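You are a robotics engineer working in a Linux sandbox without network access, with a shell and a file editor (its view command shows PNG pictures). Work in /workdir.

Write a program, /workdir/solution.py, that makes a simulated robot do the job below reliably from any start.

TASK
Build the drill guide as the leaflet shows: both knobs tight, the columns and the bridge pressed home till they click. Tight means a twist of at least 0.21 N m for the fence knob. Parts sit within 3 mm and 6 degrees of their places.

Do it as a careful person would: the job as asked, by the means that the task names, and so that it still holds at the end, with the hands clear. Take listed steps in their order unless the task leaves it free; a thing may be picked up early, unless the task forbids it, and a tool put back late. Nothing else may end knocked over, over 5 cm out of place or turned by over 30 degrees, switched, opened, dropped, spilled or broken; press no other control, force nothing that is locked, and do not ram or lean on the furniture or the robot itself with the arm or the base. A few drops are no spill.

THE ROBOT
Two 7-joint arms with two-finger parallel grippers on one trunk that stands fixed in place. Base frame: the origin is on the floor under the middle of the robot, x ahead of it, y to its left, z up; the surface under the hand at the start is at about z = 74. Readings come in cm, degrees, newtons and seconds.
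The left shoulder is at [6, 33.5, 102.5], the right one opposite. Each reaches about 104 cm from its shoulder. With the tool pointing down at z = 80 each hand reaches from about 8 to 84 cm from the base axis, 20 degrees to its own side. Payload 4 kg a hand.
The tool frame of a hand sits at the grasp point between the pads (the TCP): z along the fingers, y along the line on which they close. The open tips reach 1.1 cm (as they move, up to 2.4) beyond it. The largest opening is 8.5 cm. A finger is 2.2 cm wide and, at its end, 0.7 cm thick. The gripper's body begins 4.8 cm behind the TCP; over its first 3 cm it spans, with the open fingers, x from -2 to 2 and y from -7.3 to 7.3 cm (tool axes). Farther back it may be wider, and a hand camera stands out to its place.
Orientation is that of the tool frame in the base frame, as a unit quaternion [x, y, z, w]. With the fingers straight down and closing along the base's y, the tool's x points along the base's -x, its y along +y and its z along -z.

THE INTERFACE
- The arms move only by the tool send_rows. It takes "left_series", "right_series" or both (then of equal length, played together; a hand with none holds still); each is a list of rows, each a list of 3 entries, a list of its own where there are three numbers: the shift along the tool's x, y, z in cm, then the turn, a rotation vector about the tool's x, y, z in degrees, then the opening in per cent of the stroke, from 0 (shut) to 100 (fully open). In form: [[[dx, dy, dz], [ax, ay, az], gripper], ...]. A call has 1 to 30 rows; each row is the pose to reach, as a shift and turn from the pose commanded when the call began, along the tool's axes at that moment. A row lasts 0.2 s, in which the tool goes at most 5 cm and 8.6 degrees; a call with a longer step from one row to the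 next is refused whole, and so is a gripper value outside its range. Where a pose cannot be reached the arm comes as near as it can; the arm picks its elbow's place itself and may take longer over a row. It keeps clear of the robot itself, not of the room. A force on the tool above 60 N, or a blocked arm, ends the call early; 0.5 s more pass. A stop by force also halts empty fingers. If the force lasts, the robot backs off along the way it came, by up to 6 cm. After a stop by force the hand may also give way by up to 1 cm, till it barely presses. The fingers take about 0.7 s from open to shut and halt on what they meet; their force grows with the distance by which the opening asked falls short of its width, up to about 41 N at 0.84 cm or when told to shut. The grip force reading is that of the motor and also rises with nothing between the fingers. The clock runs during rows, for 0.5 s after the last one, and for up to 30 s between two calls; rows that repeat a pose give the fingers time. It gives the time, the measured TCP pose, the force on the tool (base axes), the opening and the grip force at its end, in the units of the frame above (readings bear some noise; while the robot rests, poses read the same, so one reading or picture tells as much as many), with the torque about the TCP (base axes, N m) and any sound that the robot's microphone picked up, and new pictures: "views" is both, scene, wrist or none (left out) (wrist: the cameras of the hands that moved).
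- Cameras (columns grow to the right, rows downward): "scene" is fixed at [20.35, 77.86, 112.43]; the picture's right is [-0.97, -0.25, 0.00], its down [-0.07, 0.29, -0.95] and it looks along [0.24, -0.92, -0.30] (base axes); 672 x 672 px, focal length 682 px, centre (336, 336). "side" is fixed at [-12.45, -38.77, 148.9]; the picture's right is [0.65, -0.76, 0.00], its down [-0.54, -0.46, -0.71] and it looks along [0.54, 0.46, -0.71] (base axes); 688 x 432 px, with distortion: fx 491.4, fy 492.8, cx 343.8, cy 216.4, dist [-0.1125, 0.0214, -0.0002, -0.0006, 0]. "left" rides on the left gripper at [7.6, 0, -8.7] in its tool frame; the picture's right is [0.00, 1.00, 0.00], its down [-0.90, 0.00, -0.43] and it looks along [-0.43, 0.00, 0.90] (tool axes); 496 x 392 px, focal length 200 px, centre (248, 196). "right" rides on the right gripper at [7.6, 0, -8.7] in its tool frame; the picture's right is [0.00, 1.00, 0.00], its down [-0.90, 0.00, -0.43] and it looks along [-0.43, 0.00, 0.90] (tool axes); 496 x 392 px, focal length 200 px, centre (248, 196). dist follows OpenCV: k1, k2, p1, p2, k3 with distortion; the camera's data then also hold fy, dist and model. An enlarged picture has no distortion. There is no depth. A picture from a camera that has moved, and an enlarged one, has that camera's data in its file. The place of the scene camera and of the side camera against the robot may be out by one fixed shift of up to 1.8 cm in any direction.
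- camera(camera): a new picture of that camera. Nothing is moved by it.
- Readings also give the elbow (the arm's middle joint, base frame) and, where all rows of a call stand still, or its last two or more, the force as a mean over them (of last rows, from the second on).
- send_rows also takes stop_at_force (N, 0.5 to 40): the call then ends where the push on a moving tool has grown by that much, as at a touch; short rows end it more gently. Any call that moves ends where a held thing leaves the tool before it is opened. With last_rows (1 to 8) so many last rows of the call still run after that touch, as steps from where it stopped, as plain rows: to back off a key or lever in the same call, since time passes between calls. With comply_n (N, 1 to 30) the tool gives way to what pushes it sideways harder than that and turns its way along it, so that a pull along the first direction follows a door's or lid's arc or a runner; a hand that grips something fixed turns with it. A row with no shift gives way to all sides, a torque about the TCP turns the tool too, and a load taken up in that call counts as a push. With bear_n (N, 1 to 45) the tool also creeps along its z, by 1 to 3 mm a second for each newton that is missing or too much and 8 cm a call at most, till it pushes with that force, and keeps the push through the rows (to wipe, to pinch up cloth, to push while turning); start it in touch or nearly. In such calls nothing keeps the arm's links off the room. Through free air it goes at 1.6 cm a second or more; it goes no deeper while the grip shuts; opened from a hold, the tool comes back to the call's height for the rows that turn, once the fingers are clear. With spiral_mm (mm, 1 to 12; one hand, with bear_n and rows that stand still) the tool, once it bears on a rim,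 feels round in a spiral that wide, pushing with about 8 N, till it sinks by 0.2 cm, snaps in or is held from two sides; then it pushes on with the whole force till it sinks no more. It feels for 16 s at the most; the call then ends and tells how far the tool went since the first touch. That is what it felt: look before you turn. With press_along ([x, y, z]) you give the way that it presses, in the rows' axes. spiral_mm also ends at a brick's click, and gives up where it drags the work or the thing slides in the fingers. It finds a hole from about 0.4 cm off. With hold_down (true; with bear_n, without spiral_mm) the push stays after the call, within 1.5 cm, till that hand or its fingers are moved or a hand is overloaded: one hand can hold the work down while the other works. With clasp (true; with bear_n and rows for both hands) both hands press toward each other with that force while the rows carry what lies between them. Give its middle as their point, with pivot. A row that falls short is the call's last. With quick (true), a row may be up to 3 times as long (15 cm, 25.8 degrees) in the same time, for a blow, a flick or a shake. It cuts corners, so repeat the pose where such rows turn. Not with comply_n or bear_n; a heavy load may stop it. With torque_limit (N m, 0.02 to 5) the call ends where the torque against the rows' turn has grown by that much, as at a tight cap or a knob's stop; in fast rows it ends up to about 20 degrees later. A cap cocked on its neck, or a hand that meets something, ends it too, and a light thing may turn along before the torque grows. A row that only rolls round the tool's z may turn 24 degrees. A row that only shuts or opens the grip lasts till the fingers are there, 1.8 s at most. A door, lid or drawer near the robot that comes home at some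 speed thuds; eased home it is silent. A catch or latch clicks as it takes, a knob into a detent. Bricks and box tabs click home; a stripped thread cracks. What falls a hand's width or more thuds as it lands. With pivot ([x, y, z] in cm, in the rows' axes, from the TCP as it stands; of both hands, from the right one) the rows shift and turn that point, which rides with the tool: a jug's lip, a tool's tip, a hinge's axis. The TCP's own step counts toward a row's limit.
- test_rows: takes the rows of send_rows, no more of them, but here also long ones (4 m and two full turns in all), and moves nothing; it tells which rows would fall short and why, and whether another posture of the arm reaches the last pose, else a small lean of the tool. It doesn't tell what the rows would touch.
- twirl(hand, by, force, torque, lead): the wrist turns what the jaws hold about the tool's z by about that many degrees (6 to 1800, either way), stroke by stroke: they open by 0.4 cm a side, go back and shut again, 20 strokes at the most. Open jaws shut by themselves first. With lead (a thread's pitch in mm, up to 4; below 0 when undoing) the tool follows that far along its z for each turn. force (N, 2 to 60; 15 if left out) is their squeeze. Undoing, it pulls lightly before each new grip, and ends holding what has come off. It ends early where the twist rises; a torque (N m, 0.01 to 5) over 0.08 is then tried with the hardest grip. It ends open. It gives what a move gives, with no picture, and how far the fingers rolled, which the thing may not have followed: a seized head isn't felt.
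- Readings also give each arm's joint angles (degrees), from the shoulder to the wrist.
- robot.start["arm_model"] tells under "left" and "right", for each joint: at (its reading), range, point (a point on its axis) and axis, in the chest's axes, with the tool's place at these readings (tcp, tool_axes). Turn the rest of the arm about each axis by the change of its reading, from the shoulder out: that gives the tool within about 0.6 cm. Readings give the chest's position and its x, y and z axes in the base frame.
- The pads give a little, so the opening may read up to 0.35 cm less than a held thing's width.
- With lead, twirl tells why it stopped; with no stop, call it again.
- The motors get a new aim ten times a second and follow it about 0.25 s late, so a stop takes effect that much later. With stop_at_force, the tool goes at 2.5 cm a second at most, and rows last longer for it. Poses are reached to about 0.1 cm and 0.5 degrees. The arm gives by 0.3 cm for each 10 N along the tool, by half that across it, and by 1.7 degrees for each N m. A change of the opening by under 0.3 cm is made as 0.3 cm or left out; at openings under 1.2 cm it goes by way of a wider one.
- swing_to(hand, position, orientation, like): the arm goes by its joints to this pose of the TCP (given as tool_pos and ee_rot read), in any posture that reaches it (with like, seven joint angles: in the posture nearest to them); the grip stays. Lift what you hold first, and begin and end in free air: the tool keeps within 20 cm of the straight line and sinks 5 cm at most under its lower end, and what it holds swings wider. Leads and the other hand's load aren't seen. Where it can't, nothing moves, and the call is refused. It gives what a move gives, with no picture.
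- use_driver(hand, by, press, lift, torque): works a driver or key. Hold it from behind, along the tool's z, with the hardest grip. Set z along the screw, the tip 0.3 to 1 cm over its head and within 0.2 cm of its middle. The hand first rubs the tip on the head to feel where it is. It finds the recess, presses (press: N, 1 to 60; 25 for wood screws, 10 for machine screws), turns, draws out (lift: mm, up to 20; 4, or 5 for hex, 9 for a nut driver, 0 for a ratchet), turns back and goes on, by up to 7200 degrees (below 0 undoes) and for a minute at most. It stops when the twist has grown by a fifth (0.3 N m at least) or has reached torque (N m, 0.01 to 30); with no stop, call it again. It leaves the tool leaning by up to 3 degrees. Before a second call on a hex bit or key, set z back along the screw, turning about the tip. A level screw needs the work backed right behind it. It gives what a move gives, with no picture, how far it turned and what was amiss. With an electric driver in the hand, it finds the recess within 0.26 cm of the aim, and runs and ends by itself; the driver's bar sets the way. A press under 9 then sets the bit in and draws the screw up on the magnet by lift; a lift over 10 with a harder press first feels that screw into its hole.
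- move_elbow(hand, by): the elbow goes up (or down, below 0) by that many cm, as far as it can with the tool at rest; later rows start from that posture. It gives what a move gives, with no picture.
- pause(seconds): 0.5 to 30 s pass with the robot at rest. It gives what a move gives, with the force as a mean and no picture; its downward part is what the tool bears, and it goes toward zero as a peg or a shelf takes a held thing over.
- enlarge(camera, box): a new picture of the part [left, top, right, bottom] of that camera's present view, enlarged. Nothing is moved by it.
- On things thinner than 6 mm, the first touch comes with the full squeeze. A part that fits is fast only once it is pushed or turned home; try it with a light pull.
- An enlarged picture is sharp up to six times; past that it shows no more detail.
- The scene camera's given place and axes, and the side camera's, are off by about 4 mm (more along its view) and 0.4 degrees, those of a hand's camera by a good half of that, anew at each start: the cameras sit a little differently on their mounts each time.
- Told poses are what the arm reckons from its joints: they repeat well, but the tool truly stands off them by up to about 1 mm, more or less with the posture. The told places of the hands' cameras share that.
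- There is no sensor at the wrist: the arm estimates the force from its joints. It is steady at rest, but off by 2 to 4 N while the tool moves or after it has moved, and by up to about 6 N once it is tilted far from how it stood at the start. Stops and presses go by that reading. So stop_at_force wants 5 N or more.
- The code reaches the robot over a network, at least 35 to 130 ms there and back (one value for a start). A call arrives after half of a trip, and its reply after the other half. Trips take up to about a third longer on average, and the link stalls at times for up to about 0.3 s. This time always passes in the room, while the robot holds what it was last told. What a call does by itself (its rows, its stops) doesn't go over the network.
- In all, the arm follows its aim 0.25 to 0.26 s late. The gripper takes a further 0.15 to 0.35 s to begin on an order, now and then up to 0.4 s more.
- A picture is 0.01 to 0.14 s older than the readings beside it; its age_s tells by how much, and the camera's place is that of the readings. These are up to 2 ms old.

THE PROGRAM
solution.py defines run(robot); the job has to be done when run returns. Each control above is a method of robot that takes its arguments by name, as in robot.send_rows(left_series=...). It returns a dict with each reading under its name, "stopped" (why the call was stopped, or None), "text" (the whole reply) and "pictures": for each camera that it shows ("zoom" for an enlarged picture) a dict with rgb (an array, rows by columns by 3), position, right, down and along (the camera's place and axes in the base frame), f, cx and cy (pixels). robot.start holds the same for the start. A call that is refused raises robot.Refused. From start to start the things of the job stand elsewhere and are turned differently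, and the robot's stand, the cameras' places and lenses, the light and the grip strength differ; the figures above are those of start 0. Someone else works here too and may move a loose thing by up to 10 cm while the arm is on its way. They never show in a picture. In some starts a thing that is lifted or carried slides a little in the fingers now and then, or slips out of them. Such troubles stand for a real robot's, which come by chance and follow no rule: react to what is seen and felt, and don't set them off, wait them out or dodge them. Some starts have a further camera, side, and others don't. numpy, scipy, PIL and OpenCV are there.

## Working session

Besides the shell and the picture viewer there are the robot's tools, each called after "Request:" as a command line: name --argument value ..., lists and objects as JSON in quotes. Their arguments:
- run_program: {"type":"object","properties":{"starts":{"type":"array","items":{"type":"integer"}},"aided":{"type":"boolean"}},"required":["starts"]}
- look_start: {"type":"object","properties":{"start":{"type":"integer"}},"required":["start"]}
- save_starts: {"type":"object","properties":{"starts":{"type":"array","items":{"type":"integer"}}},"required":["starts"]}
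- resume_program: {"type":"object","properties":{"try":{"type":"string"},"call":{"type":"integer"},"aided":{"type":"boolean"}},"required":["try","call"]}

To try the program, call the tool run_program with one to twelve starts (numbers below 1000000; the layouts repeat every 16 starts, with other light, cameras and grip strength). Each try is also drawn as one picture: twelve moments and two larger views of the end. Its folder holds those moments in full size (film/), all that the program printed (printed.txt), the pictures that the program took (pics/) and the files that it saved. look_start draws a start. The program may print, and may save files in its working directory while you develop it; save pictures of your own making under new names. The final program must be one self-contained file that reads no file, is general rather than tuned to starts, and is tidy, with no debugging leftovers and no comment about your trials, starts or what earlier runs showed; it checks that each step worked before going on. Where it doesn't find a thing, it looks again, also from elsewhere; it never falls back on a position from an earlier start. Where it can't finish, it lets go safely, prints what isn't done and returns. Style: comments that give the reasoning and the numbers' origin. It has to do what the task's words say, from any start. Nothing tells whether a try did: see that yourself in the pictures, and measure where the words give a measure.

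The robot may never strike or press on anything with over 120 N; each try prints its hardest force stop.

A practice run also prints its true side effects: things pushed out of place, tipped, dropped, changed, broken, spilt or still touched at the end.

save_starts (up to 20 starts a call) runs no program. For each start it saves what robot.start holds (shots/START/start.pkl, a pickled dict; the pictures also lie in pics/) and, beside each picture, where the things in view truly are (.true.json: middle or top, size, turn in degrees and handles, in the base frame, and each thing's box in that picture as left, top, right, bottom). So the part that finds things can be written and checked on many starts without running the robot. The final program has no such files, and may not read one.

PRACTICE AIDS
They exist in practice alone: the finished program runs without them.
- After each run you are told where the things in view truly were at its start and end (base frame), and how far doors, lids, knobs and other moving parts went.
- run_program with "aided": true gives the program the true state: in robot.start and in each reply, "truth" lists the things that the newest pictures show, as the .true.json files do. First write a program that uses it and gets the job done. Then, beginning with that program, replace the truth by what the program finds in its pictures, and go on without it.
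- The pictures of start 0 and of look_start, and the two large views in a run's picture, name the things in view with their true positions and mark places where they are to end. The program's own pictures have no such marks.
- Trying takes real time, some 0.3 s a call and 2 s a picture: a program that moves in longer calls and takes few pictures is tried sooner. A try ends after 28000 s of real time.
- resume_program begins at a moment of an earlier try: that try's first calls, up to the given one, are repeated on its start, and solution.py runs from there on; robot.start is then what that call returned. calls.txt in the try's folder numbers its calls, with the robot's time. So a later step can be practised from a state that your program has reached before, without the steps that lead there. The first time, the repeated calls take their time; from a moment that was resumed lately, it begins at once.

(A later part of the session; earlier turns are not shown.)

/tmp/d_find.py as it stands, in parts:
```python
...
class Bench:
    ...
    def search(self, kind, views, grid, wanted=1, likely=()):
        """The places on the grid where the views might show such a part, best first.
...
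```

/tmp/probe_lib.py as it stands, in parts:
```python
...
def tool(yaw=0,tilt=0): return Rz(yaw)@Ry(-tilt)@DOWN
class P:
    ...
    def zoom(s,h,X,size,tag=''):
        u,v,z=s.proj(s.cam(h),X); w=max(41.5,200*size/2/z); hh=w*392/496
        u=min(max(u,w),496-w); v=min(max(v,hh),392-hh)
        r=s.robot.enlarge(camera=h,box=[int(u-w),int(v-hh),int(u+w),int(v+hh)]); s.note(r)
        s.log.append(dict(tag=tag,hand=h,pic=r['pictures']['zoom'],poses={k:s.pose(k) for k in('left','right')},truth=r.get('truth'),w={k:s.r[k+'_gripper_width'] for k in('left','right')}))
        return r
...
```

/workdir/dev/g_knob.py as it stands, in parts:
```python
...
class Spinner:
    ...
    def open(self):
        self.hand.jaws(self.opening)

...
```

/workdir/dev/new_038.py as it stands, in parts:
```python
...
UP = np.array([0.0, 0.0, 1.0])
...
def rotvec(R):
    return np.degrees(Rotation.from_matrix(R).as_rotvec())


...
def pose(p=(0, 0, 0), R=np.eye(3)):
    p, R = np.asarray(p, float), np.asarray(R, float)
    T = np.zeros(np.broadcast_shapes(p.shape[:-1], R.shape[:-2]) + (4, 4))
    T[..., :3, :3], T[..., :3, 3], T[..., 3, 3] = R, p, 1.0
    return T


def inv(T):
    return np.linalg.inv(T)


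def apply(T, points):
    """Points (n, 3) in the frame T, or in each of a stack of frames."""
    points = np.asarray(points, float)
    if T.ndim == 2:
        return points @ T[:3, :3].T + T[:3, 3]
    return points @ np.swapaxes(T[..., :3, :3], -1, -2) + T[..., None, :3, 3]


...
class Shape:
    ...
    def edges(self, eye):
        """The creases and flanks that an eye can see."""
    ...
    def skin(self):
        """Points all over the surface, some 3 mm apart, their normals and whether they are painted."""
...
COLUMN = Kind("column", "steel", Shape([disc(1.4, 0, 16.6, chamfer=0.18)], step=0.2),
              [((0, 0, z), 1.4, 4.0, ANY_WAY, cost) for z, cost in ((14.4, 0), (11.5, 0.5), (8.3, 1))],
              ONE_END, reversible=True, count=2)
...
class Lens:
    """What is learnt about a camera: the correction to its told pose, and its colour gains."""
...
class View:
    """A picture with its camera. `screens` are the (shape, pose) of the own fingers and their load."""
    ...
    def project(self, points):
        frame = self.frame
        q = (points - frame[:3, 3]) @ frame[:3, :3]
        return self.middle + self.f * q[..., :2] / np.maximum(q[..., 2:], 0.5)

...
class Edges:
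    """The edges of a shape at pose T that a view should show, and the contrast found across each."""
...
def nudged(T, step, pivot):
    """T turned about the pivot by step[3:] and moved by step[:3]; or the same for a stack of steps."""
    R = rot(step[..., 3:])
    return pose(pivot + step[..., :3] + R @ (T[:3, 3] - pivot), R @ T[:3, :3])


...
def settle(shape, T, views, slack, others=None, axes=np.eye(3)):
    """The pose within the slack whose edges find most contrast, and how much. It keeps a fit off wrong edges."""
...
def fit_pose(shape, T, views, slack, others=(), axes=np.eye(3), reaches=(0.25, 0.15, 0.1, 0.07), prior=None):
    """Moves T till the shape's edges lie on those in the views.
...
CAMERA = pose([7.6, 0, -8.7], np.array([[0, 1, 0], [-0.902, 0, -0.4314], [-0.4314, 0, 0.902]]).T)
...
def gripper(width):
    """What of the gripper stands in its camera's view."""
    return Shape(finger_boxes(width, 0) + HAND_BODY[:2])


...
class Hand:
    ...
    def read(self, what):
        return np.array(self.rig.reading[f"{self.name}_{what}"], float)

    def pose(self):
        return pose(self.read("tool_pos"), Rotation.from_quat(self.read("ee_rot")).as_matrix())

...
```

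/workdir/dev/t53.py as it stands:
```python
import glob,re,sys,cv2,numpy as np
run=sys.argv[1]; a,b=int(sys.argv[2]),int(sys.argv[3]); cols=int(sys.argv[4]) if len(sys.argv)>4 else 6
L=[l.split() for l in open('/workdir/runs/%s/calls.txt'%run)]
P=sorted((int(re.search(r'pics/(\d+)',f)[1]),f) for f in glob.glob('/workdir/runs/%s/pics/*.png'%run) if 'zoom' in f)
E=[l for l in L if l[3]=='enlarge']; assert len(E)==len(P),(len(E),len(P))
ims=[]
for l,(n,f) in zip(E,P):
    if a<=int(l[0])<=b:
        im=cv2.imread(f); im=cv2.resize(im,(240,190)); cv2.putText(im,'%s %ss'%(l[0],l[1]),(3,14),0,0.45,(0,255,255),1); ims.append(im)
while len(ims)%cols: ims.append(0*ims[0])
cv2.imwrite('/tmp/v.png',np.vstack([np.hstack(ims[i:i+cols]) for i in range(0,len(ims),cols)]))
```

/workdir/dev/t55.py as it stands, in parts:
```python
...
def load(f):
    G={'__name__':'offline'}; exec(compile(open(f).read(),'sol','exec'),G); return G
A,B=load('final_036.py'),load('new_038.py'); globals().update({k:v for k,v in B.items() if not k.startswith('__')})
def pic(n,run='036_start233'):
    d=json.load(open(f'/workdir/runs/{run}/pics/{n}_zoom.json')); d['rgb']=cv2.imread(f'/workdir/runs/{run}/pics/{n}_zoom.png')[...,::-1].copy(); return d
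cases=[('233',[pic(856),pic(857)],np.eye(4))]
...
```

View /tmp/v.png

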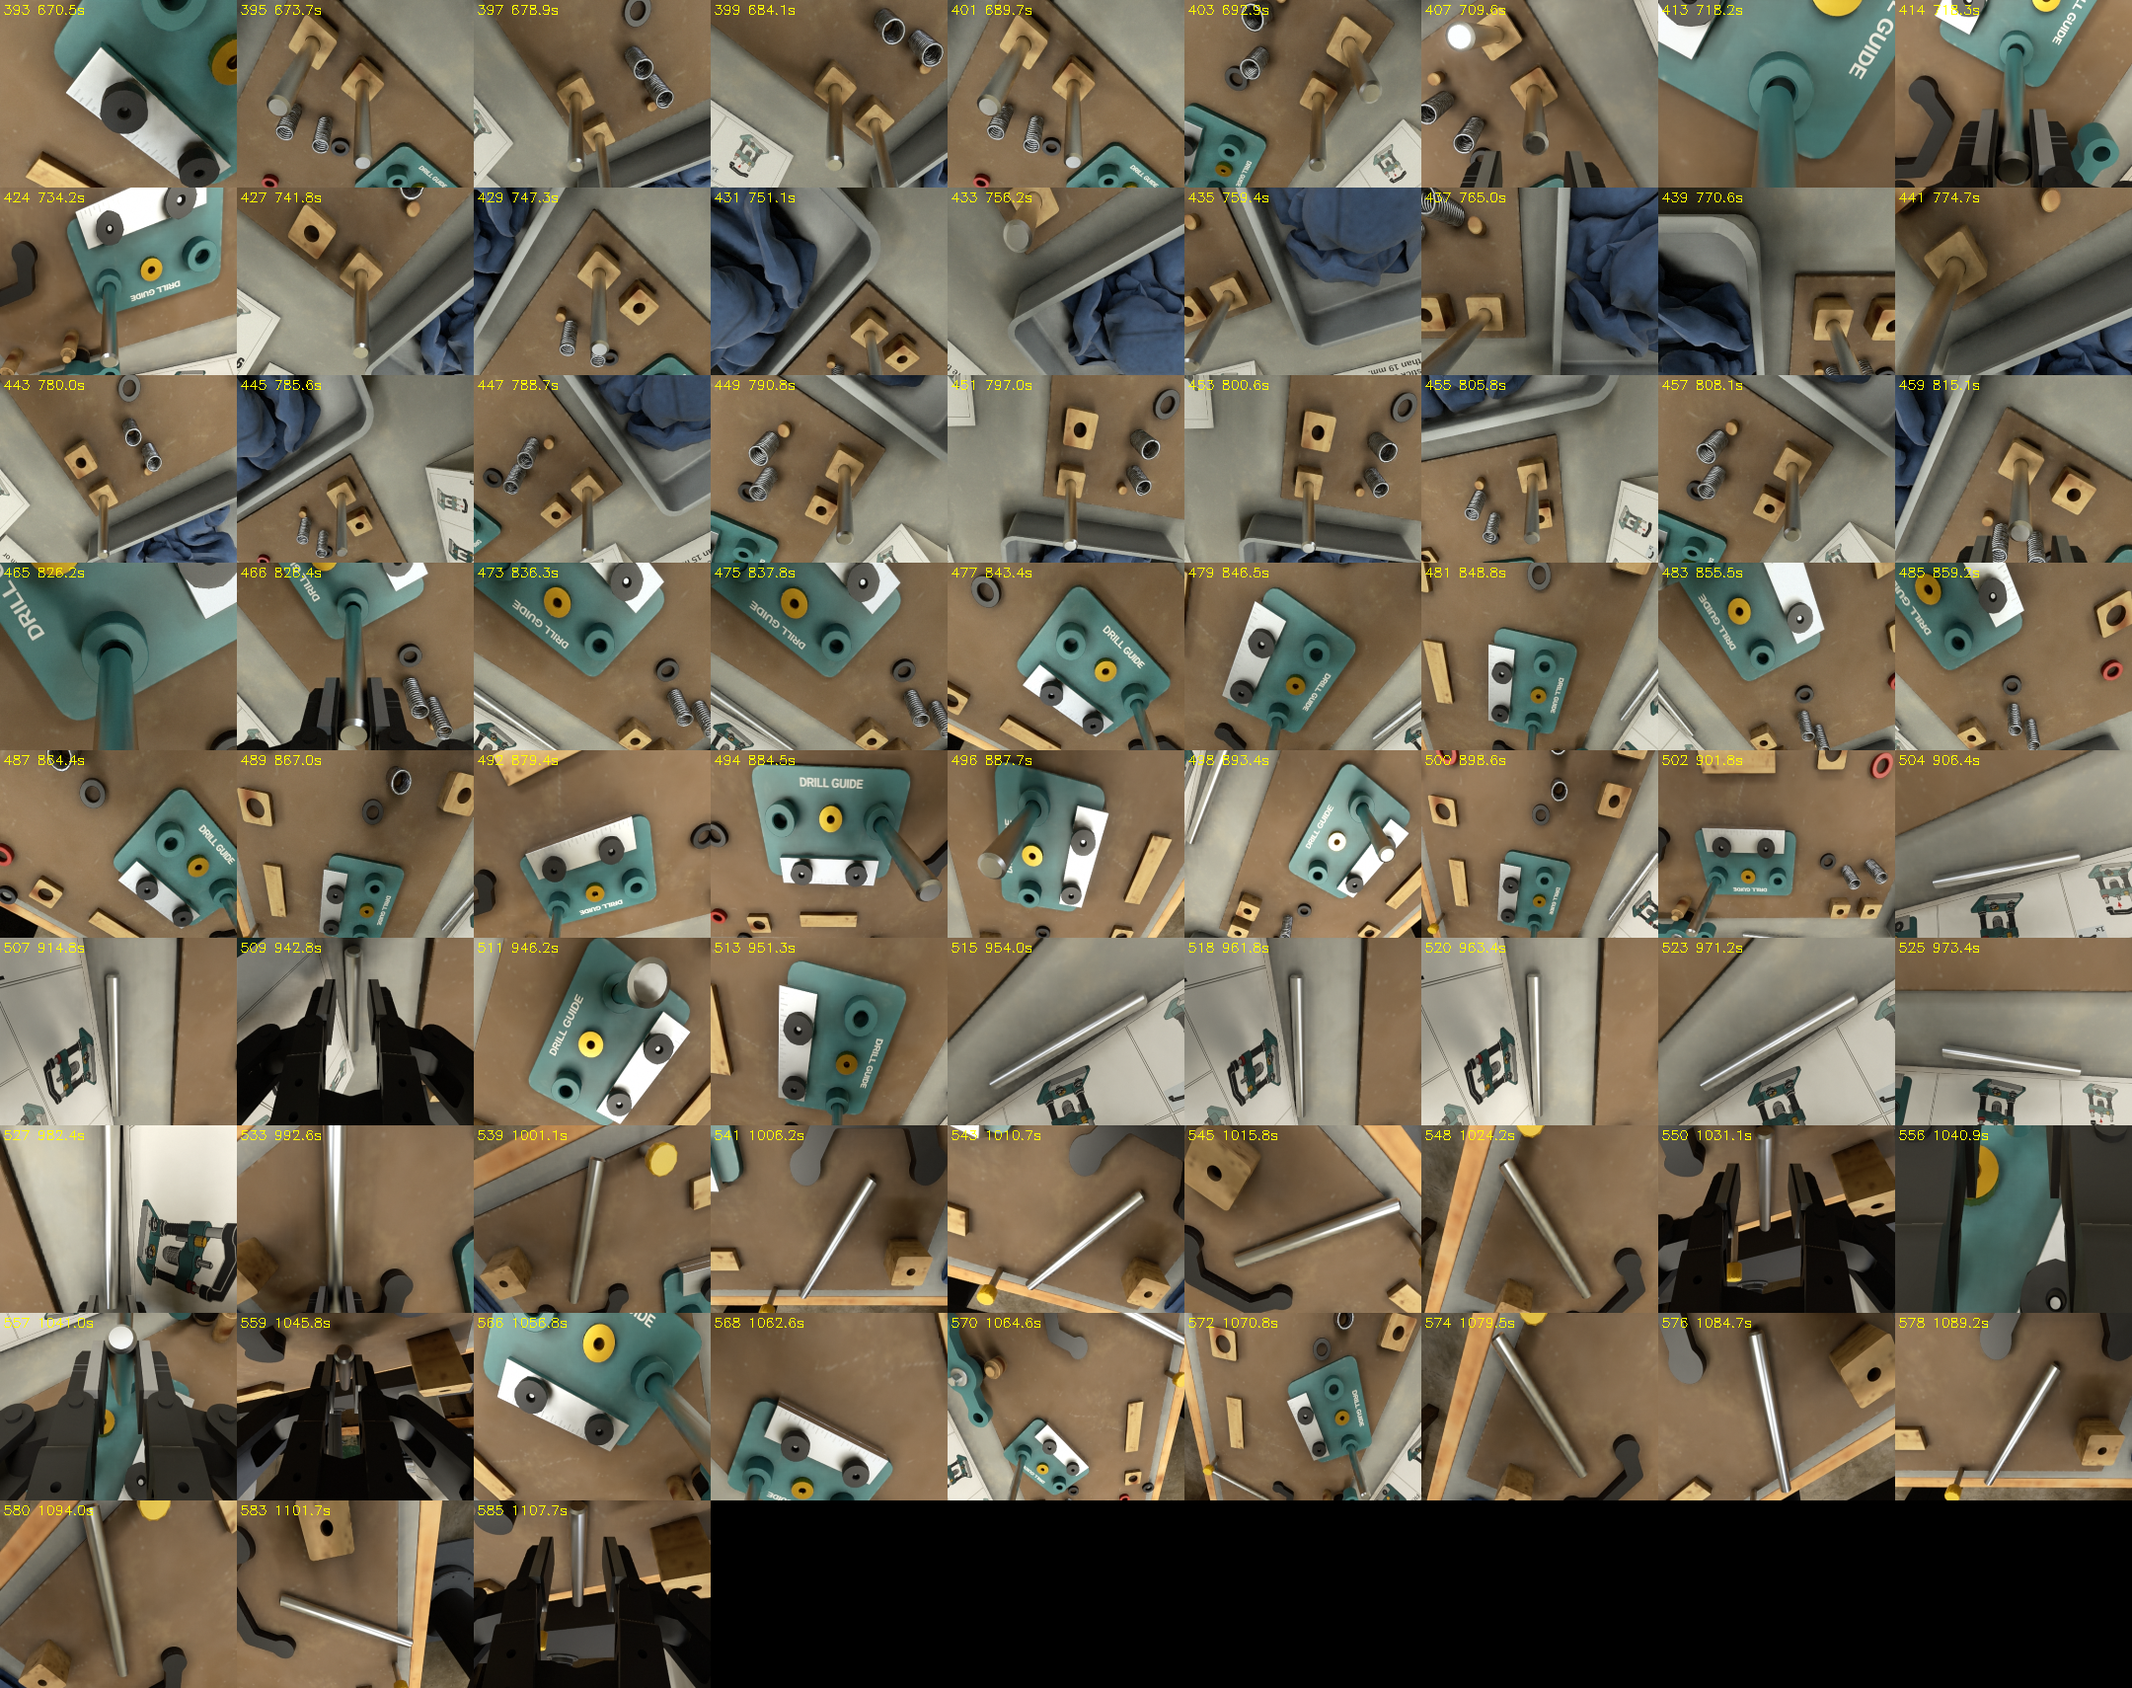

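```bash
cd /workdir; export OMP_NUM_THREADS=1; python3 dev/t53.py 038_start315 585 660 6; sed -n '459,474p;585,645p' runs/038_start315/calls.txt | tr '\n' ';'; python3 - <<'EOF'
import glob,re,json,numpy as np
run='038_start315'
L=[l.split() for l in open('/workdir/runs/%s/calls.txt'%run)]
P=sorted((int(re.search(r'pics/(\d+)',f)[1]),f) for f in glob.glob('/workdir/runs/%s/pics/*zoom.json'%run))
E=[l for l in L if l[3]=='enlarge']
print()
for l,(n,f) in zip(E,P):
    if int(l[0]) in (413,414,459,465,466,473,596,597,604,630,631,642):
        d=json.load(open(f)); R=np.array([d['right'],d['down'],d['along']]).T
        C=np.array([[0, 1, 0], [-0.902, 0, -0.4314], [-0.4314, 0, 0.902]]).T; Rt=R@C.T
        print(l[0],n,np.round(np.array(d['position'])-Rt@[7.6,0,-8.7],2),'z',np.round(Rt[:,2],2))
EOF
```

```text
459 815.1 s enlarge;460 816.1 s send_rows;461 818.3 s send_rows;462 819.7 s send_rows;463 820.7 s send_rows;464 826.1 s send_rows;465 826.2 s enlarge;466 826.4 s enlarge;467 827.9 s send_rows;468 829.9 s send_rows;469 831.7 s send_rows;470 832.9 s send_rows;471 833.9 s send_rows;472 836.1 s send_rows;473 836.3 s enlarge;474 837.6 s send_rows;585 1107.7 s enlarge;586 1108.8 s send_rows;587 1111.0 s send_rows;588 1112.4 s send_rows;589 1113.4 s send_rows;590 1115.3 s send_rows;591 1117.2 s send_rows;592 1119.0 s send_rows;593 1120.8 s send_rows;594 1123.3 s move_elbow;595 1124.3 s send_rows;596 1124.4 s enlarge;597 1124.5 s enlarge;598 1125.7 s send_rows;599 1127.7 s send_rows;600 1129.5 s send_rows;601 1130.7 s send_rows;602 1131.7 s send_rows;603 1136.7 s send_rows;604 1136.8 s enlarge;605 1138.6 s send_rows;606 1138.7 s enlarge;607 1143.3 s send_rows;608 1143.5 s enlarge;609 1146.9 s send_rows;610 1147.0 s enlarge;611 1148.7 s send_rows;612 1148.8 s enlarge;613 1153.8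 s send_rows;614 1153.9 s enlarge;615 1157.6 s send_rows;616 1157.7 s enlarge;617 1163.1 s send_rows;618 1163.2 s enlarge;619 1166.3 s send_rows;620 1166.4 s enlarge;621 1175.5 s send_rows;622 1180.0 s send_rows;623 1180.1 s enlarge;624 1181.2 s send_rows;625 1182.2 s send_rows;626 1184.4 s send_rows;627 1185.8 s send_rows;628 1186.8 s send_rows;629 1193.2 s send_rows;630 1193.3 s enlarge;631 1193.4 s enlarge;632 1194.6 s send_rows;633 1196.6 s send_rows;634 1198.5 s send_rows;635 1199.7 s send_rows;636 1201.1 s send_rows;637 1202.4 s send_rows;638 1203.4 s send_rows;639 1205.7 s send_rows;640 1206.7 s send_rows;641 1211.1 s send_rows;642 1211.2 s enlarge;643 1213.0 s send_rows;644 1216.4 s send_rows;645 1218.0 s send_rows;
413 457 [ 53.79 -19.03  96.04] z [-0.06  0.11 -0.99]
414 458 [ 53.8  -19.03  96.04] z [-0.06  0.11 -0.99]
459 505 [61.5  11.76 95.69] z [ 0.01  0.   -1.  ]
465 511 [54.08 -7.8  96.1 ] z [ 0. -0. -1.]
466 512 [54.11 -7.78 96.12] z [ 0. -0. -1.]
473 520 [54.64 -7.6  98.21] z [ 0.24  0.2  -0.95]
596 648 [54.14 -4.89 95.52] z [ 0.19  0.9  -0.39]
597 649 [54.14 -4.88 95.52] z [ 0.19  0.9  -0.39]
604 656 [55.01 -2.69 98.05] z [ 0.29  0.11 -0.95]
630 683 [53.11 -3.38 95.34] z [ 0.88  0.29 -0.38]
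631 684 [53.11 -3.37 95.34] z [ 0.88  0.29 -0.38]
642 695 [54.95 -3.08 98.3 ] z [ 0.05 -0.3  -0.95]
```

View /tmp/v.png

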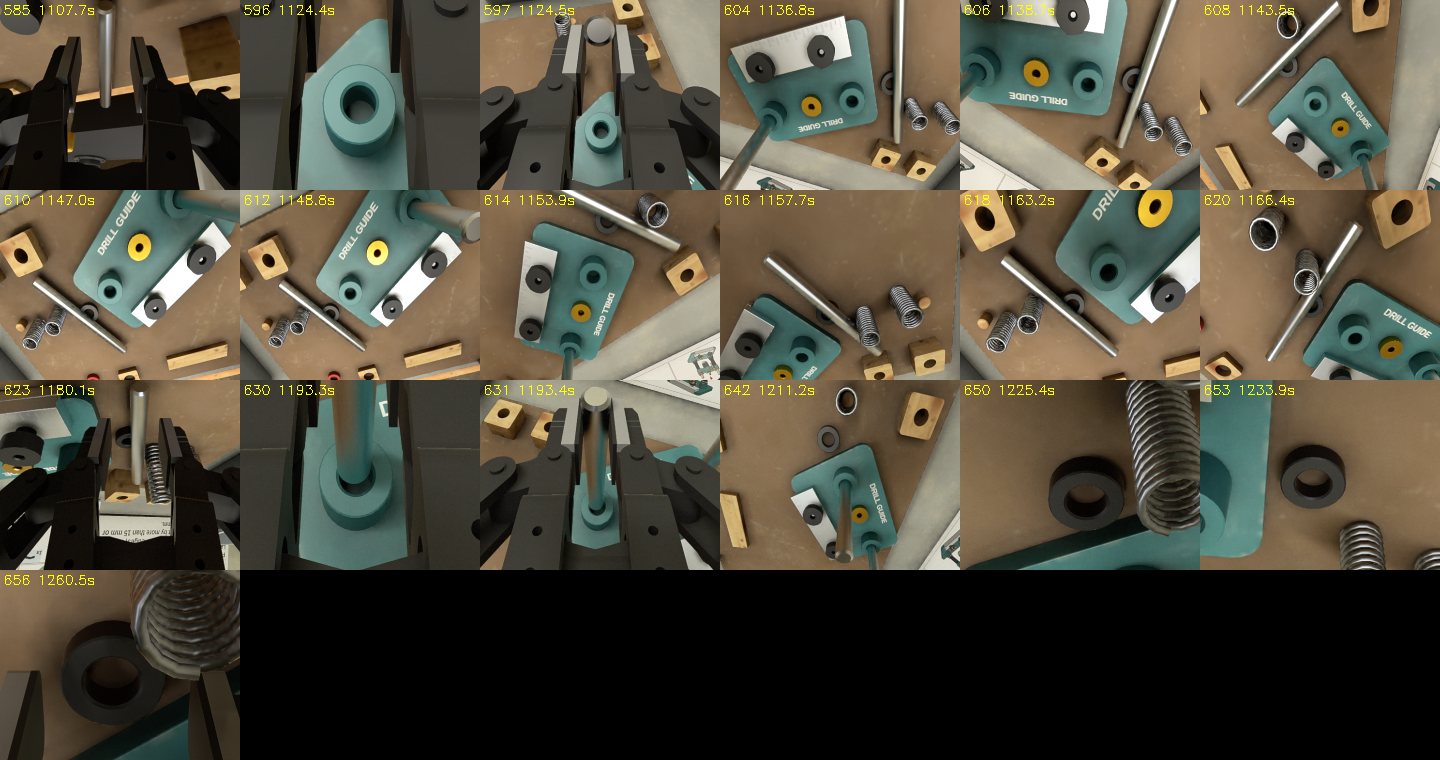

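```bash
cd /workdir/dev; export OMP_NUM_THREADS=1; grep -n "^COLUMN =" -A4 final_036.py; cat > t56.py <<'EOF'
import json, sys, cv2, numpy as np, types
np.set_printoptions(precision=2, suppress=True, linewidth=200)
def load(f):
    G={'__name__':'offline'}; exec(compile(open(f).read(),'sol','exec'),G); return G
A,B=load('final_036.py'),load('new_038.py'); globals().update({k:v for k,v in B.items() if not k.startswith('__')})
def pic(n,run='038_start315'):
    d=json.load(open(f'/workdir/runs/{run}/pics/{n}_zoom.json')); d['rgb']=cv2.imread(f'/workdir/runs/{run}/pics/{n}_zoom.png')[...,::-1].copy(); return d
ims=[]
for name,ns,sock in (('596',(648,649),(54.6,-3.3)),('630',(683,684),(54.7,-3.0)),('465',(511,512),(54.1,-7.8))):
    P=[pic(n) for n in ns]; lens=Lens(); tool=View(P[0],lens).told@inv(CAMERA); axes=tool[:3,:3]
    views=[View(p,lens,[(gripper(1.4),tool)]) for p in P]
    c=COLUMN.shape.skin()[0].mean(0); H=2*c[2]
    print(name,'height',H)
    for along in ((1.2,1.5,1.8) if name!='465' else (0,)):
        xy=(tool[:3,3]+along*axes[:,2])[:2]; T=pose([*xy,79.0+1.3])
        firm,borne=fit_pose(COLUMN.shape,T,views,(0.15,0.05,0.05,0.7,2,1),[],axes)
        n=lambda T:len(COLUMN.shape.edges(apply(inv(T),views[0].eye))[0])
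        sh=lambda F:'shift %s turn %s n %d'%((apply(F,c)-apply(T,c))@axes, rotvec(F[:3,:3]@T[:3,:3].T)@axes,n(F))
        print(' ',along,xy,'firm %.2f (%.2f)'%(borne,1.2*borne+.02),sh(firm)); fs=[firm]
        for turn in (0,-16,16):
            swung = nudged(T, np.append(0 * UP, turn * axes[:, 1]), apply(tool, UP))
            slid,_=settle(COLUMN.shape,swung,views,(0.5,0.08,1.0,1,15,1.5),[],axes)
            f,b=fit_pose(COLUMN.shape,slid,views,(0.15,0.05,0.6,0.7,10,1),[],axes,prior=swung); fs.append(f)
            print('     ',turn,'old %.2f new %.2f'%(b,b*min(1,n(f)/(0.9*n(firm)))),sh(f))
        if along in (1.5,0):
            row=[]
            for F in fs:
                v=views[1]; im=v.rgb[...,::-1].copy(); e=Edges(COLUMN.shape,F,v,[])
                for p in v.project(apply(F,e.points)): cv2.circle(im,(int(round(p[0])),int(round(p[1]))),1,(0,0,255),-1)
                row.append(im[:,130:370])
            row.append(views[0].rgb[...,::-1]); ims.append(np.hstack(row))
cv2.imwrite('/tmp/v.png',np.vstack(ims))
EOF
python3 t56.py
```

```text
344:COLUMN = Kind("column", "steel", Shape([disc(1.4, 0, 16.6, chamfer=0.18)], step=0.2),
345-              [((0, 0, z), 1.4, 4.0, ANY_WAY, cost) for z, cost in ((14.4, 0), (11.5, 0.5), (8.3, 1))],
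346-              ONE_END, reversible=True, count=2)
347-SEAT = Kind("spring seat", "black", Shape([disc(2.75, 0, 1.0)], [disc(1.5, 0, 1.0, chamfer=0.08)]),
348-            [((0, 0, 0.5), 2.75, 1.0, ANY_WAY, 0)], ONE_END, reversible=True, count=2)
596 height 16.600000000000005
  1.2 [54.36 -3.81] firm 0.25 (0.33) shift [0.18 0.01 0.02] turn [0.01 1.31 0.05] n 222
      0 old 0.20 new 0.20 shift [-0.02 -0.02 -0.71] turn [ 0.03 -3.9   0.21] n 222
      -16 old 0.20 new 0.20 shift [-0.51  0.01 -1.95] turn [  0.05 -16.02   0.23] n 218
      16 old 0.17 new 0.17 shift [ 0.89  0.03 -0.16] turn [0.01 4.97 0.14] n 222
  1.5 [54.42 -3.54] firm 0.26 (0.34) shift [0.04 0.01 0.  ] turn [0.   0.41 0.01] n 222
      0 old 0.24 new 0.24 shift [-0.02  0.03 -0.54] turn [-0.04 -1.25 -0.23] n 222
      -16 old 0.15 new 0.15 shift [-0.58  0.02 -1.81] turn [  0.06 -11.43   0.22] n 222
      16 old 0.19 new 0.19 shift [1.04 0.04 1.5 ] turn [-0.16 14.66 -0.74] n 222
  1.8 [54.48 -3.27] firm 0.19 (0.25) shift [-0.09  0.01 -0.01] turn [-0.02 -0.31 -0.1 ] n 222
      0 old 0.27 new 0.27 shift [-0.01  0.02 -0.44] turn [0.03 1.28 0.13] n 222
      -16 old 0.14 new 0.14 shift [-0.66  0.03 -1.75] turn [-0.01 -9.34 -0.04] n 222
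      16 old 0.23 new 0.23 shift [1.09 0.07 1.13] turn [-0.26 15.14 -1.13] n 222
630 height 16.600000000000005
  1.2 [54.17 -3.03] firm 0.41 (0.52) shift [ 0.17 -0.02  0.02] turn [0.01 0.92 0.06] n 222
      0 old 0.44 new 0.44 shift [-0.02 -0.02  0.09] turn [0.17 4.93 0.66] n 222
      -16 old 0.23 new 0.23 shift [-0.48  0.06 -1.09] turn [ -0.11 -12.75  -0.47] n 218
      16 old 0.40 new 0.40 shift [ 0.84 -0.04 -0.12] turn [0.03 2.61 0.36] n 222
  1.5 [54.44 -2.95] firm 0.45 (0.56) shift [ 0.04 -0.05  0.  ] turn [-0.   -0.18  0.01] n 222
      0 old 0.45 new 0.45 shift [ 0.04 -0.05  0.  ] turn [ 0.   -0.19  0.02] n 222
      -16 old 0.25 new 0.25 shift [-0.56  0.06 -1.17] turn [ -0.12 -11.49  -0.47] n 218
      16 old 0.40 new 0.40 shift [ 0.88 -0.04 -0.53] turn [ 0.15 10.03  0.95] n 222
  1.8 [54.7  -2.86] firm 0.44 (0.55) shift [-0.19 -0.06 -0.02] turn [ 0.   -0.2   0.02] n 222
      0 old 0.53 new 0.53 shift [-0.08 -0.09  0.11] turn [0.05 1.19 0.24] n 222
      -16 old 0.23 new 0.23 shift [-0.65  0.06 -1.53] turn [ -0.04 -10.81  -0.19] n 218
      16 old 0.46 new 0.46 shift [ 0.97 -0.07 -0.43] turn [0.1  6.79 0.79] n 222
465 height 16.600000000000005
  0 [54.08 -7.8 ] firm 0.55 (0.67) shift [ 0.01 -0.13  0.  ] turn [ 0.57 -0.1  -0.02] n 222
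      0 old 0.56 new 0.56 shift [-0.07 -0.13 -0.46] turn [ 0.52  1.48 -0.05] n 218
      -16 old 0.40 new 0.40 shift [-1.73  0.01  0.39] turn [ -0.47 -10.15  -0.1 ] n 222
      16 old 0.25 new 0.25 shift [ 1.78  0.02 -0.03] turn [-0.41 11.1   0.1 ] n 218
```

View /tmp/v.png

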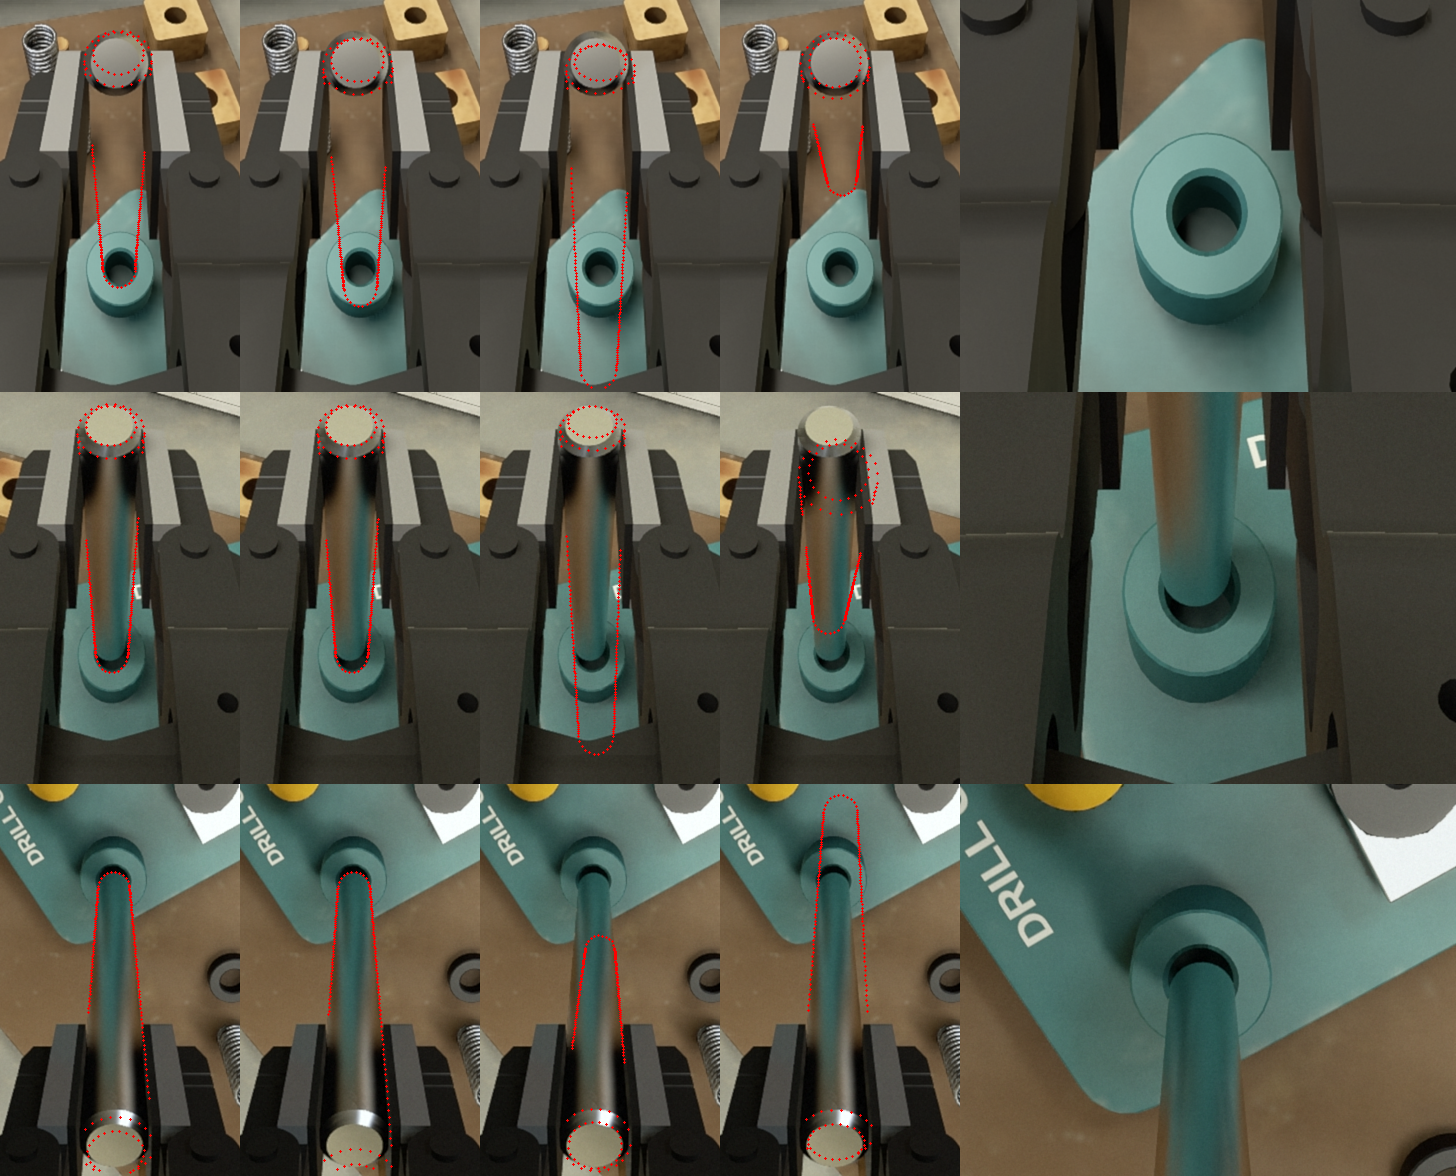

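Request:
run_program --starts '[320,322,325,327,332]'

```text
start 320: the program ran to its end; ended at 1002 s after 594 calls; force stops 0; side effects: none; picture: runs/039_start320/film.png
truly, at the start (base frame, cm): drill bush middle [26.0, 14.0, 76.3], turned -54.0 degrees; edge fence middle [29.5, -6.4, 76.5], turned 81.0 degrees; spring seat middle [54.7, 11.1, 75.7], turned 157.0 degrees; return spring middle [43.5, 22.0, 78.2], turned -90.0 degrees; spring seat middle [32.5, 12.8, 75.7], turned -161.0 degrees; return spring middle [43.5, 15.5, 78.2], turned -90.0 degrees; guide carriage middle [51.3, -20.6, 80.6], turned -132.0 degrees; depth stop middle [24.0, -29.2, 78.2], turned -76.0 degrees; stop ring middle [41.3, 26.8, 75.3], turned -107.0 degrees; fence knob middle [32.8, -17.4, 76.2], turned 13.0 degrees; guide column middle [51.5, 22.0, 83.5], turned 90.0 degrees; fence knob middle [23.3, -4.2, 76.2], turned 46.0 degrees; guide column middle [51.5, 15.5, 83.5], turned 90.0 degrees; top bridge middle [38.8, -23.0, 76.0], turned -90.0 degrees; blue work t-shirt middle [44.9, 40.6, 79.0], its own corners (two of the hem, then the upper outer ends) [[40.6, 30.8, 74.6], [42.5, 34.0, 74.5], [48.9, 31.0, 77.4], [47.4, 31.0, 74.8]], the middle of its top edge [47.0, 46.5, 82.2], 12% lying open; guide base middle [42.5, -3.0, 77.1], turned -90.0 degrees
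truly, at the end (base frame, cm): drill bush middle [44.1, -2.9, 76.4], turned 73.0 degrees; edge fence middle [37.9, -2.9, 76.5], turned -91.0 degrees; spring seat middle [44.0, -8.4, 79.5], turned -120.0 degrees; return spring middle [44.3, 2.5, 83.0], turned 145.0 degrees; spring seat middle [44.2, 2.6, 79.5], turned 101.0 degrees; return spring middle [44.0, -8.5, 83.0], turned 139.0 degrees; guide carriage middle [43.2, -2.9, 86.3], turned -91.0 degrees; depth stop middle [41.3, -0.4, 87.5], turned 46.0 degrees; stop ring middle [44.1, -8.5, 89.6], turned 33.0 degrees; fence knob middle [38.3, -6.3, 78.6], turned -9.0 degrees; guide column middle [44.2, 2.5, 84.7], turned -57.0 degrees; fence knob middle [38.4, 0.7, 78.6], turned -148.0 degrees; guide column middle [44.0, -8.5, 84.7], turned -64.0 degrees; top bridge middle [45.6, -3.0, 92.7], turned -91.0 degrees; chalk reel middle [49.5, -41.6, 79.4], turned -78.0 degrees; blue work t-shirt middle [44.9, 40.6, 79.0], its own corners (two of the hem, then the upper outer ends) [[40.6, 30.8, 74.6], [42.5, 34.0, 74.5], [48.9, 31.0, 77.4], [47.4, 31.0, 74.8]], the middle of its top edge [47.0, 46.5, 82.2], 12% lying open
fence: in place
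bush: in place
knob: tight at about 0.46 N m
knob: tight at about 0.46 N m
column: clicked home
column: clicked home
spring seat: in place
spring seat: in place
spring: in place
spring: in place
carriage: in place
stop ring: in place
depth stop: in place
bridge: clicked home
The drill guide is built.

start 322: the program ran to its end; ended at 1133 s after 695 calls; force stops 0; side effects: none; picture: runs/039_start322/film.png
truly, at the start (base frame, cm): drill bush middle [32.0, 6.6, 76.3], turned -147.0 degrees; edge fence middle [27.6, -3.0, 76.5], turned -90.0 degrees; spring seat middle [47.8, 23.6, 75.7], turned -172.0 degrees; return spring middle [39.5, 22.0, 78.2], turned -113.0 degrees; spring seat middle [56.5, 4.7, 75.2], turned 176.0 degrees; return spring middle [41.7, 14.4, 78.2], turned -88.0 degrees; guide carriage middle [49.1, -23.0, 81.0], turned -90.0 degrees; depth stop middle [23.1, -5.8, 78.2], turned -135.0 degrees; stop ring middle [23.8, 21.1, 75.8], turned -59.0 degrees; fence knob middle [31.0, -13.4, 76.2], turned 166.0 degrees; guide column middle [51.5, 22.0, 83.5], turned 90.0 degrees; fence knob middle [31.8, -22.9, 76.2], turned -35.0 degrees; guide column middle [51.5, 15.5, 83.5], turned 90.0 degrees; top bridge middle [38.8, -23.0, 76.0], turned -90.0 degrees; blue work t-shirt middle [44.9, 40.7, 79.0], its own corners (two of the hem, then the upper outer ends) [[40.6, 30.8, 74.6], [42.4, 34.0, 74.5], [48.9, 31.0, 77.4], [47.4, 31.0, 74.8]], the middle of its top edge [47.0, 46.6, 82.2], 12% lying open; grey laundry tub middle [45.5, 41.0, 78.2], turned -90.0 degrees
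truly, at the end (base frame, cm): drill bush middle [44.1, -3.0, 76.4], turned 126.0 degrees; edge fence middle [37.8, -2.9, 76.5], turned -91.0 degrees; spring seat middle [44.2, 2.5, 79.5], turned 162.0 degrees; return spring middle [44.3, 2.5, 83.0], turned 55.0 degrees; spring seat middle [44.0, -8.5, 79.5], turned -120.0 degrees; return spring middle [44.0, -8.6, 83.0], turned 104.0 degrees; guide carriage middle [43.3, -3.1, 86.3], turned -91.0 degrees; depth stop middle [41.5, -0.6, 87.5], turned 145.0 degrees; stop ring middle [44.0, -8.6, 89.6], turned -169.0 degrees; fence knob middle [38.4, 0.6, 78.6], turned 59.0 degrees; guide column middle [44.3, 2.4, 84.7], turned -64.0 degrees; fence knob middle [38.3, -6.4, 78.6], turned -170.0 degrees; guide column middle [44.0, -8.6, 84.7], turned -59.0 degrees; top bridge middle [45.6, -3.1, 92.7], turned -91.0 degrees; blue work t-shirt middle [44.9, 40.7, 79.0], its own corners (two of the hem, then the upper outer ends) [[40.6, 30.8, 74.6], [42.4, 34.0, 74.5], [48.9, 31.0, 77.4], [47.4, 31.0, 74.8]], the middle of its top edge [47.0, 46.6, 82.2], 12% lying open; chalk reel middle [49.5, -41.6, 79.4], turned -78.0 degrees
fence: in place
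bush: in place
knob: tight at about 0.46 N m
knob: tight at about 0.47 N m
column: clicked home
column: clicked home
spring seat: in place
spring seat: in place
spring: in place
spring: in place
carriage: in place
stop ring: in place
depth stop: in place
bridge: clicked home
The drill guide is built.

start 325: the program ran to its end; ended at 2525 s after 986 calls; force stops 0; side effects: none; picture: runs/039_start325/film.png
truly, at the start (base frame, cm): drill bush middle [54.4, 28.4, 75.3], turned 0.0 degrees; edge fence middle [32.6, -3.0, 76.5], turned -90.0 degrees; spring seat middle [58.8, 8.5, 75.7], turned 113.0 degrees; return spring middle [50.8, 20.3, 78.2], turned 16.0 degrees; spring seat middle [37.1, 7.0, 75.7], turned 79.0 degrees; return spring middle [45.9, 18.9, 78.2], turned 140.0 degrees; guide carriage middle [54.1, -23.0, 81.0], turned -90.0 degrees; depth stop middle [28.3, -14.5, 78.2], turned 156.0 degrees; stop ring middle [36.6, 23.1, 75.8], turned -128.0 degrees; fence knob middle [58.7, -10.2, 76.2], turned -14.0 degrees; guide column middle [56.5, 22.0, 83.5], turned 90.0 degrees; fence knob middle [60.2, -2.8, 76.2], turned -47.0 degrees; guide column middle [56.5, 15.5, 83.5], turned 90.0 degrees; top bridge middle [43.8, -23.0, 76.0], turned -90.0 degrees; blue work t-shirt middle [49.9, 40.7, 79.0], its own corners (two of the hem, then the upper outer ends) [[45.6, 30.8, 74.6], [47.5, 34.0, 74.5], [53.9, 31.0, 77.5], [52.4, 31.0, 74.8]], the middle of its top edge [52.1, 46.6, 82.2], 12% lying open; grey laundry tub middle [50.5, 41.0, 78.2], turned -90.0 degrees
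truly, at the end (base frame, cm): drill bush middle [54.4, 28.4, 75.3], turned 0.0 degrees; edge fence middle [50.4, 0.8, 78.4], turned -168.0 degrees; spring seat middle [58.8, 8.5, 75.7], turned 113.0 degrees; return spring middle [50.8, 20.3, 78.2], turned 16.0 degrees; spring seat middle [37.1, 7.0, 75.7], turned 79.0 degrees; return spring middle [45.9, 18.9, 78.2], turned 140.0 degrees; guide carriage middle [54.1, -23.0, 81.0], turned -90.0 degrees; depth stop middle [28.3, -14.5, 78.2], turned 156.0 degrees; stop ring middle [36.6, 23.1, 75.8], turned -128.0 degrees; fence knob middle [58.7, -10.2, 76.2], turned -14.0 degrees; guide column middle [56.5, 22.0, 83.5], turned 90.0 degrees; fence knob middle [60.9, -3.1, 76.3], turned -52.0 degrees; guide column middle [56.5, 15.5, 83.5], turned 90.0 degrees; top bridge middle [43.8, -23.0, 76.0], turned -90.0 degrees; earplug box middle [42.5, -41.5, 79.1], turned -98.0 degrees; folded blue work t-shirt middle [45.4, -49.9, 76.9], turned -89.0 degrees
fence: the base is no longer where it was seen
fence: the base is no longer where it was seen
fence: the base is no longer where it was seen
fence: the base is no longer where it was seen
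fence: the base is no longer where it was seen
fence: the base is no longer where it was seen
fence: the base is no longer where it was seen
fence: the base is no longer where it was seen
fence: the base is no longer where it was seen
fence: the base is no longer where it was seen
  the base is not to be seen
fence: the finger tips did not meet the fence
fence: the fingers closed to 5.3 cm, not on the fence
  the base is not to be seen
Stopped: the fence is not in its place. Not done: fence, bush, knob, knob, column, column, spring seat, spring seat, spring, spring, carriage, stop ring, depth stop, bridge

start 327: the program ran to its end; ended at 1161 s after 695 calls; force stops 0; side effects: none; picture: runs/039_start327/film.png
truly, at the start (base frame, cm): drill bush middle [57.7, 22.7, 75.2], turned 168.0 degrees; edge fence middle [35.2, 2.6, 76.5], turned 90.0 degrees; spring seat middle [56.9, -3.3, 75.7], turned 11.0 degrees; return spring middle [49.2, 15.3, 78.2], turned 31.0 degrees; spring seat middle [34.5, 20.5, 75.7], turned 9.0 degrees; return spring middle [44.8, 10.1, 78.2], turned -80.0 degrees; guide carriage middle [60.3, -14.2, 80.6], turned 82.0 degrees; depth stop middle [28.9, -29.8, 78.2], turned -72.0 degrees; stop ring middle [29.2, 8.9, 75.8], turned -142.0 degrees; fence knob middle [51.3, -21.3, 76.2], turned -31.0 degrees; guide column middle [56.5, 17.0, 83.5], turned 90.0 degrees; fence knob middle [36.6, -24.4, 76.2], turned -12.0 degrees; guide column middle [56.5, 10.5, 83.5], turned 90.0 degrees; top bridge middle [43.9, -28.9, 76.0], turned -90.0 degrees; blue work t-shirt middle [49.9, 35.7, 79.0], its own corners (two of the hem, then the upper outer ends) [[45.6, 25.8, 74.6], [47.5, 29.0, 74.5], [53.9, 26.0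, 77.5], [52.4, 26.0, 74.8]], the middle of its top edge [52.0, 41.6, 82.2], 12% lying open; grey laundry tub middle [50.5, 36.1, 78.2], turned -90.0 degrees
truly, at the end (base frame, cm): drill bush middle [49.2, -8.1, 76.4], turned 59.0 degrees; edge fence middle [43.0, -8.0, 76.5], turned -91.0 degrees; spring seat middle [49.1, -13.6, 79.5], turned 15.0 degrees; return spring middle [49.4, -2.5, 83.0], turned -115.0 degrees; spring seat middle [49.4, -2.6, 79.5], turned 127.0 degrees; return spring middle [49.1, -13.6, 83.0], turned -17.0 degrees; guide carriage middle [48.4, -8.1, 86.3], turned -91.0 degrees; depth stop middle [46.5, -5.6, 87.5], turned -103.0 degrees; stop ring middle [49.1, -13.7, 89.6], turned 92.0 degrees; fence knob middle [43.4, -11.5, 78.6], turned 117.0 degrees; guide column middle [49.4, -2.6, 84.7], turned -56.0 degrees; fence knob middle [43.6, -4.5, 78.6], turned -34.0 degrees; guide column middle [49.2, -13.6, 84.7], turned -61.0 degrees; top bridge middle [50.8, -8.1, 92.7], turned -91.0 degrees; earplug box middle [42.5, -46.5, 79.1], turned -98.0 degrees; chalk reel middle [54.5, -46.6, 79.4], turned -78.0 degrees
fence: the fence has left the fingers
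fence: in place
bush: in place
knob: tight at about 0.46 N m
knob: tight at about 0.49 N m
column: clicked home
column: clicked home
spring seat: in place
spring seat: in place
spring: in place
spring: in place
carriage: in place
stop ring: in place
depth stop: in place
bridge: clicked home
The drill guide is built.

start 332: the program ran to its end; ended at 1214 s after 681 calls; force stops 0; side effects: none; picture: runs/039_start332/film.png
truly, at the start (base frame, cm): drill bush middle [70.8, -1.6, 75.1], turned -109.0 degrees; edge fence middle [37.6, -3.0, 76.5], turned -90.0 degrees; spring seat middle [57.8, 22.6, 75.7], turned 105.0 degrees; return spring middle [50.3, 24.0, 78.2], turned -67.0 degrees; spring seat middle [49.0, 17.6, 75.7], turned 5.0 degrees; return spring middle [54.0, 18.2, 78.2], turned 138.0 degrees; guide carriage middle [64.7, -25.8, 80.6], turned 88.0 degrees; depth stop middle [55.1, -16.7, 78.2], turned 57.0 degrees; stop ring middle [40.6, 20.4, 75.8], turned 115.0 degrees; fence knob middle [34.3, 6.2, 76.2], turned -91.0 degrees; guide column middle [61.5, 22.0, 83.5], turned 90.0 degrees; fence knob middle [35.0, -20.1, 76.2], turned -169.0 degrees; guide column middle [61.5, 15.5, 83.5], turned 90.0 degrees; top bridge middle [48.8, -23.0, 76.0], turned -90.0 degrees; guide base middle [52.5, -3.0, 77.1], turned -90.0 degrees; guide parts board middle [49.0, -3.0, 78.0], turned -90.0 degrees
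truly, at the end (base frame, cm): drill bush middle [54.3, -3.4, 76.4], turned -177.0 degrees; edge fence middle [48.1, -3.3, 76.5], turned -91.0 degrees; spring seat middle [54.4, 2.0, 79.5], turned -148.0 degrees; return spring middle [54.4, 2.1, 83.0], turned 70.0 degrees; spring seat middle [54.3, -8.8, 79.5], turned 138.0 degrees; return spring middle [54.2, -9.0, 83.0], turned 58.0 degrees; guide carriage middle [53.5, -3.4, 86.3], turned -90.0 degrees; depth stop middle [51.6, -0.8, 87.5], turned -92.0 degrees; stop ring middle [54.2, -8.9, 89.6], turned 166.0 degrees; fence knob middle [48.5, -6.8, 78.6], turned 93.0 degrees; guide column middle [54.4, 2.1, 84.7], turned -66.0 degrees; fence knob middle [48.6, 0.2, 78.6], turned 67.0 degrees; guide column middle [54.2, -8.9, 84.7], turned -45.0 degrees; top bridge middle [55.8, -3.4, 92.7], turned -90.0 degrees; earplug box middle [47.5, -41.5, 79.1], turned -98.0 degrees; folded blue work t-shirt middle [50.4, -49.9, 76.9], turned -89.0 degrees
fence: in place
bush: the bush has left the fingers
bush: in place
knob: tight at about 0.49 N m
knob: tight at about 0.53 N m
column: clicked home
column: clicked home
spring seat: in place
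spring seat: in place
spring: in place
spring: in place
carriage: in place
stop ring: in place
depth stop: in place
bridge: clicked home
The drill guide is built.
```

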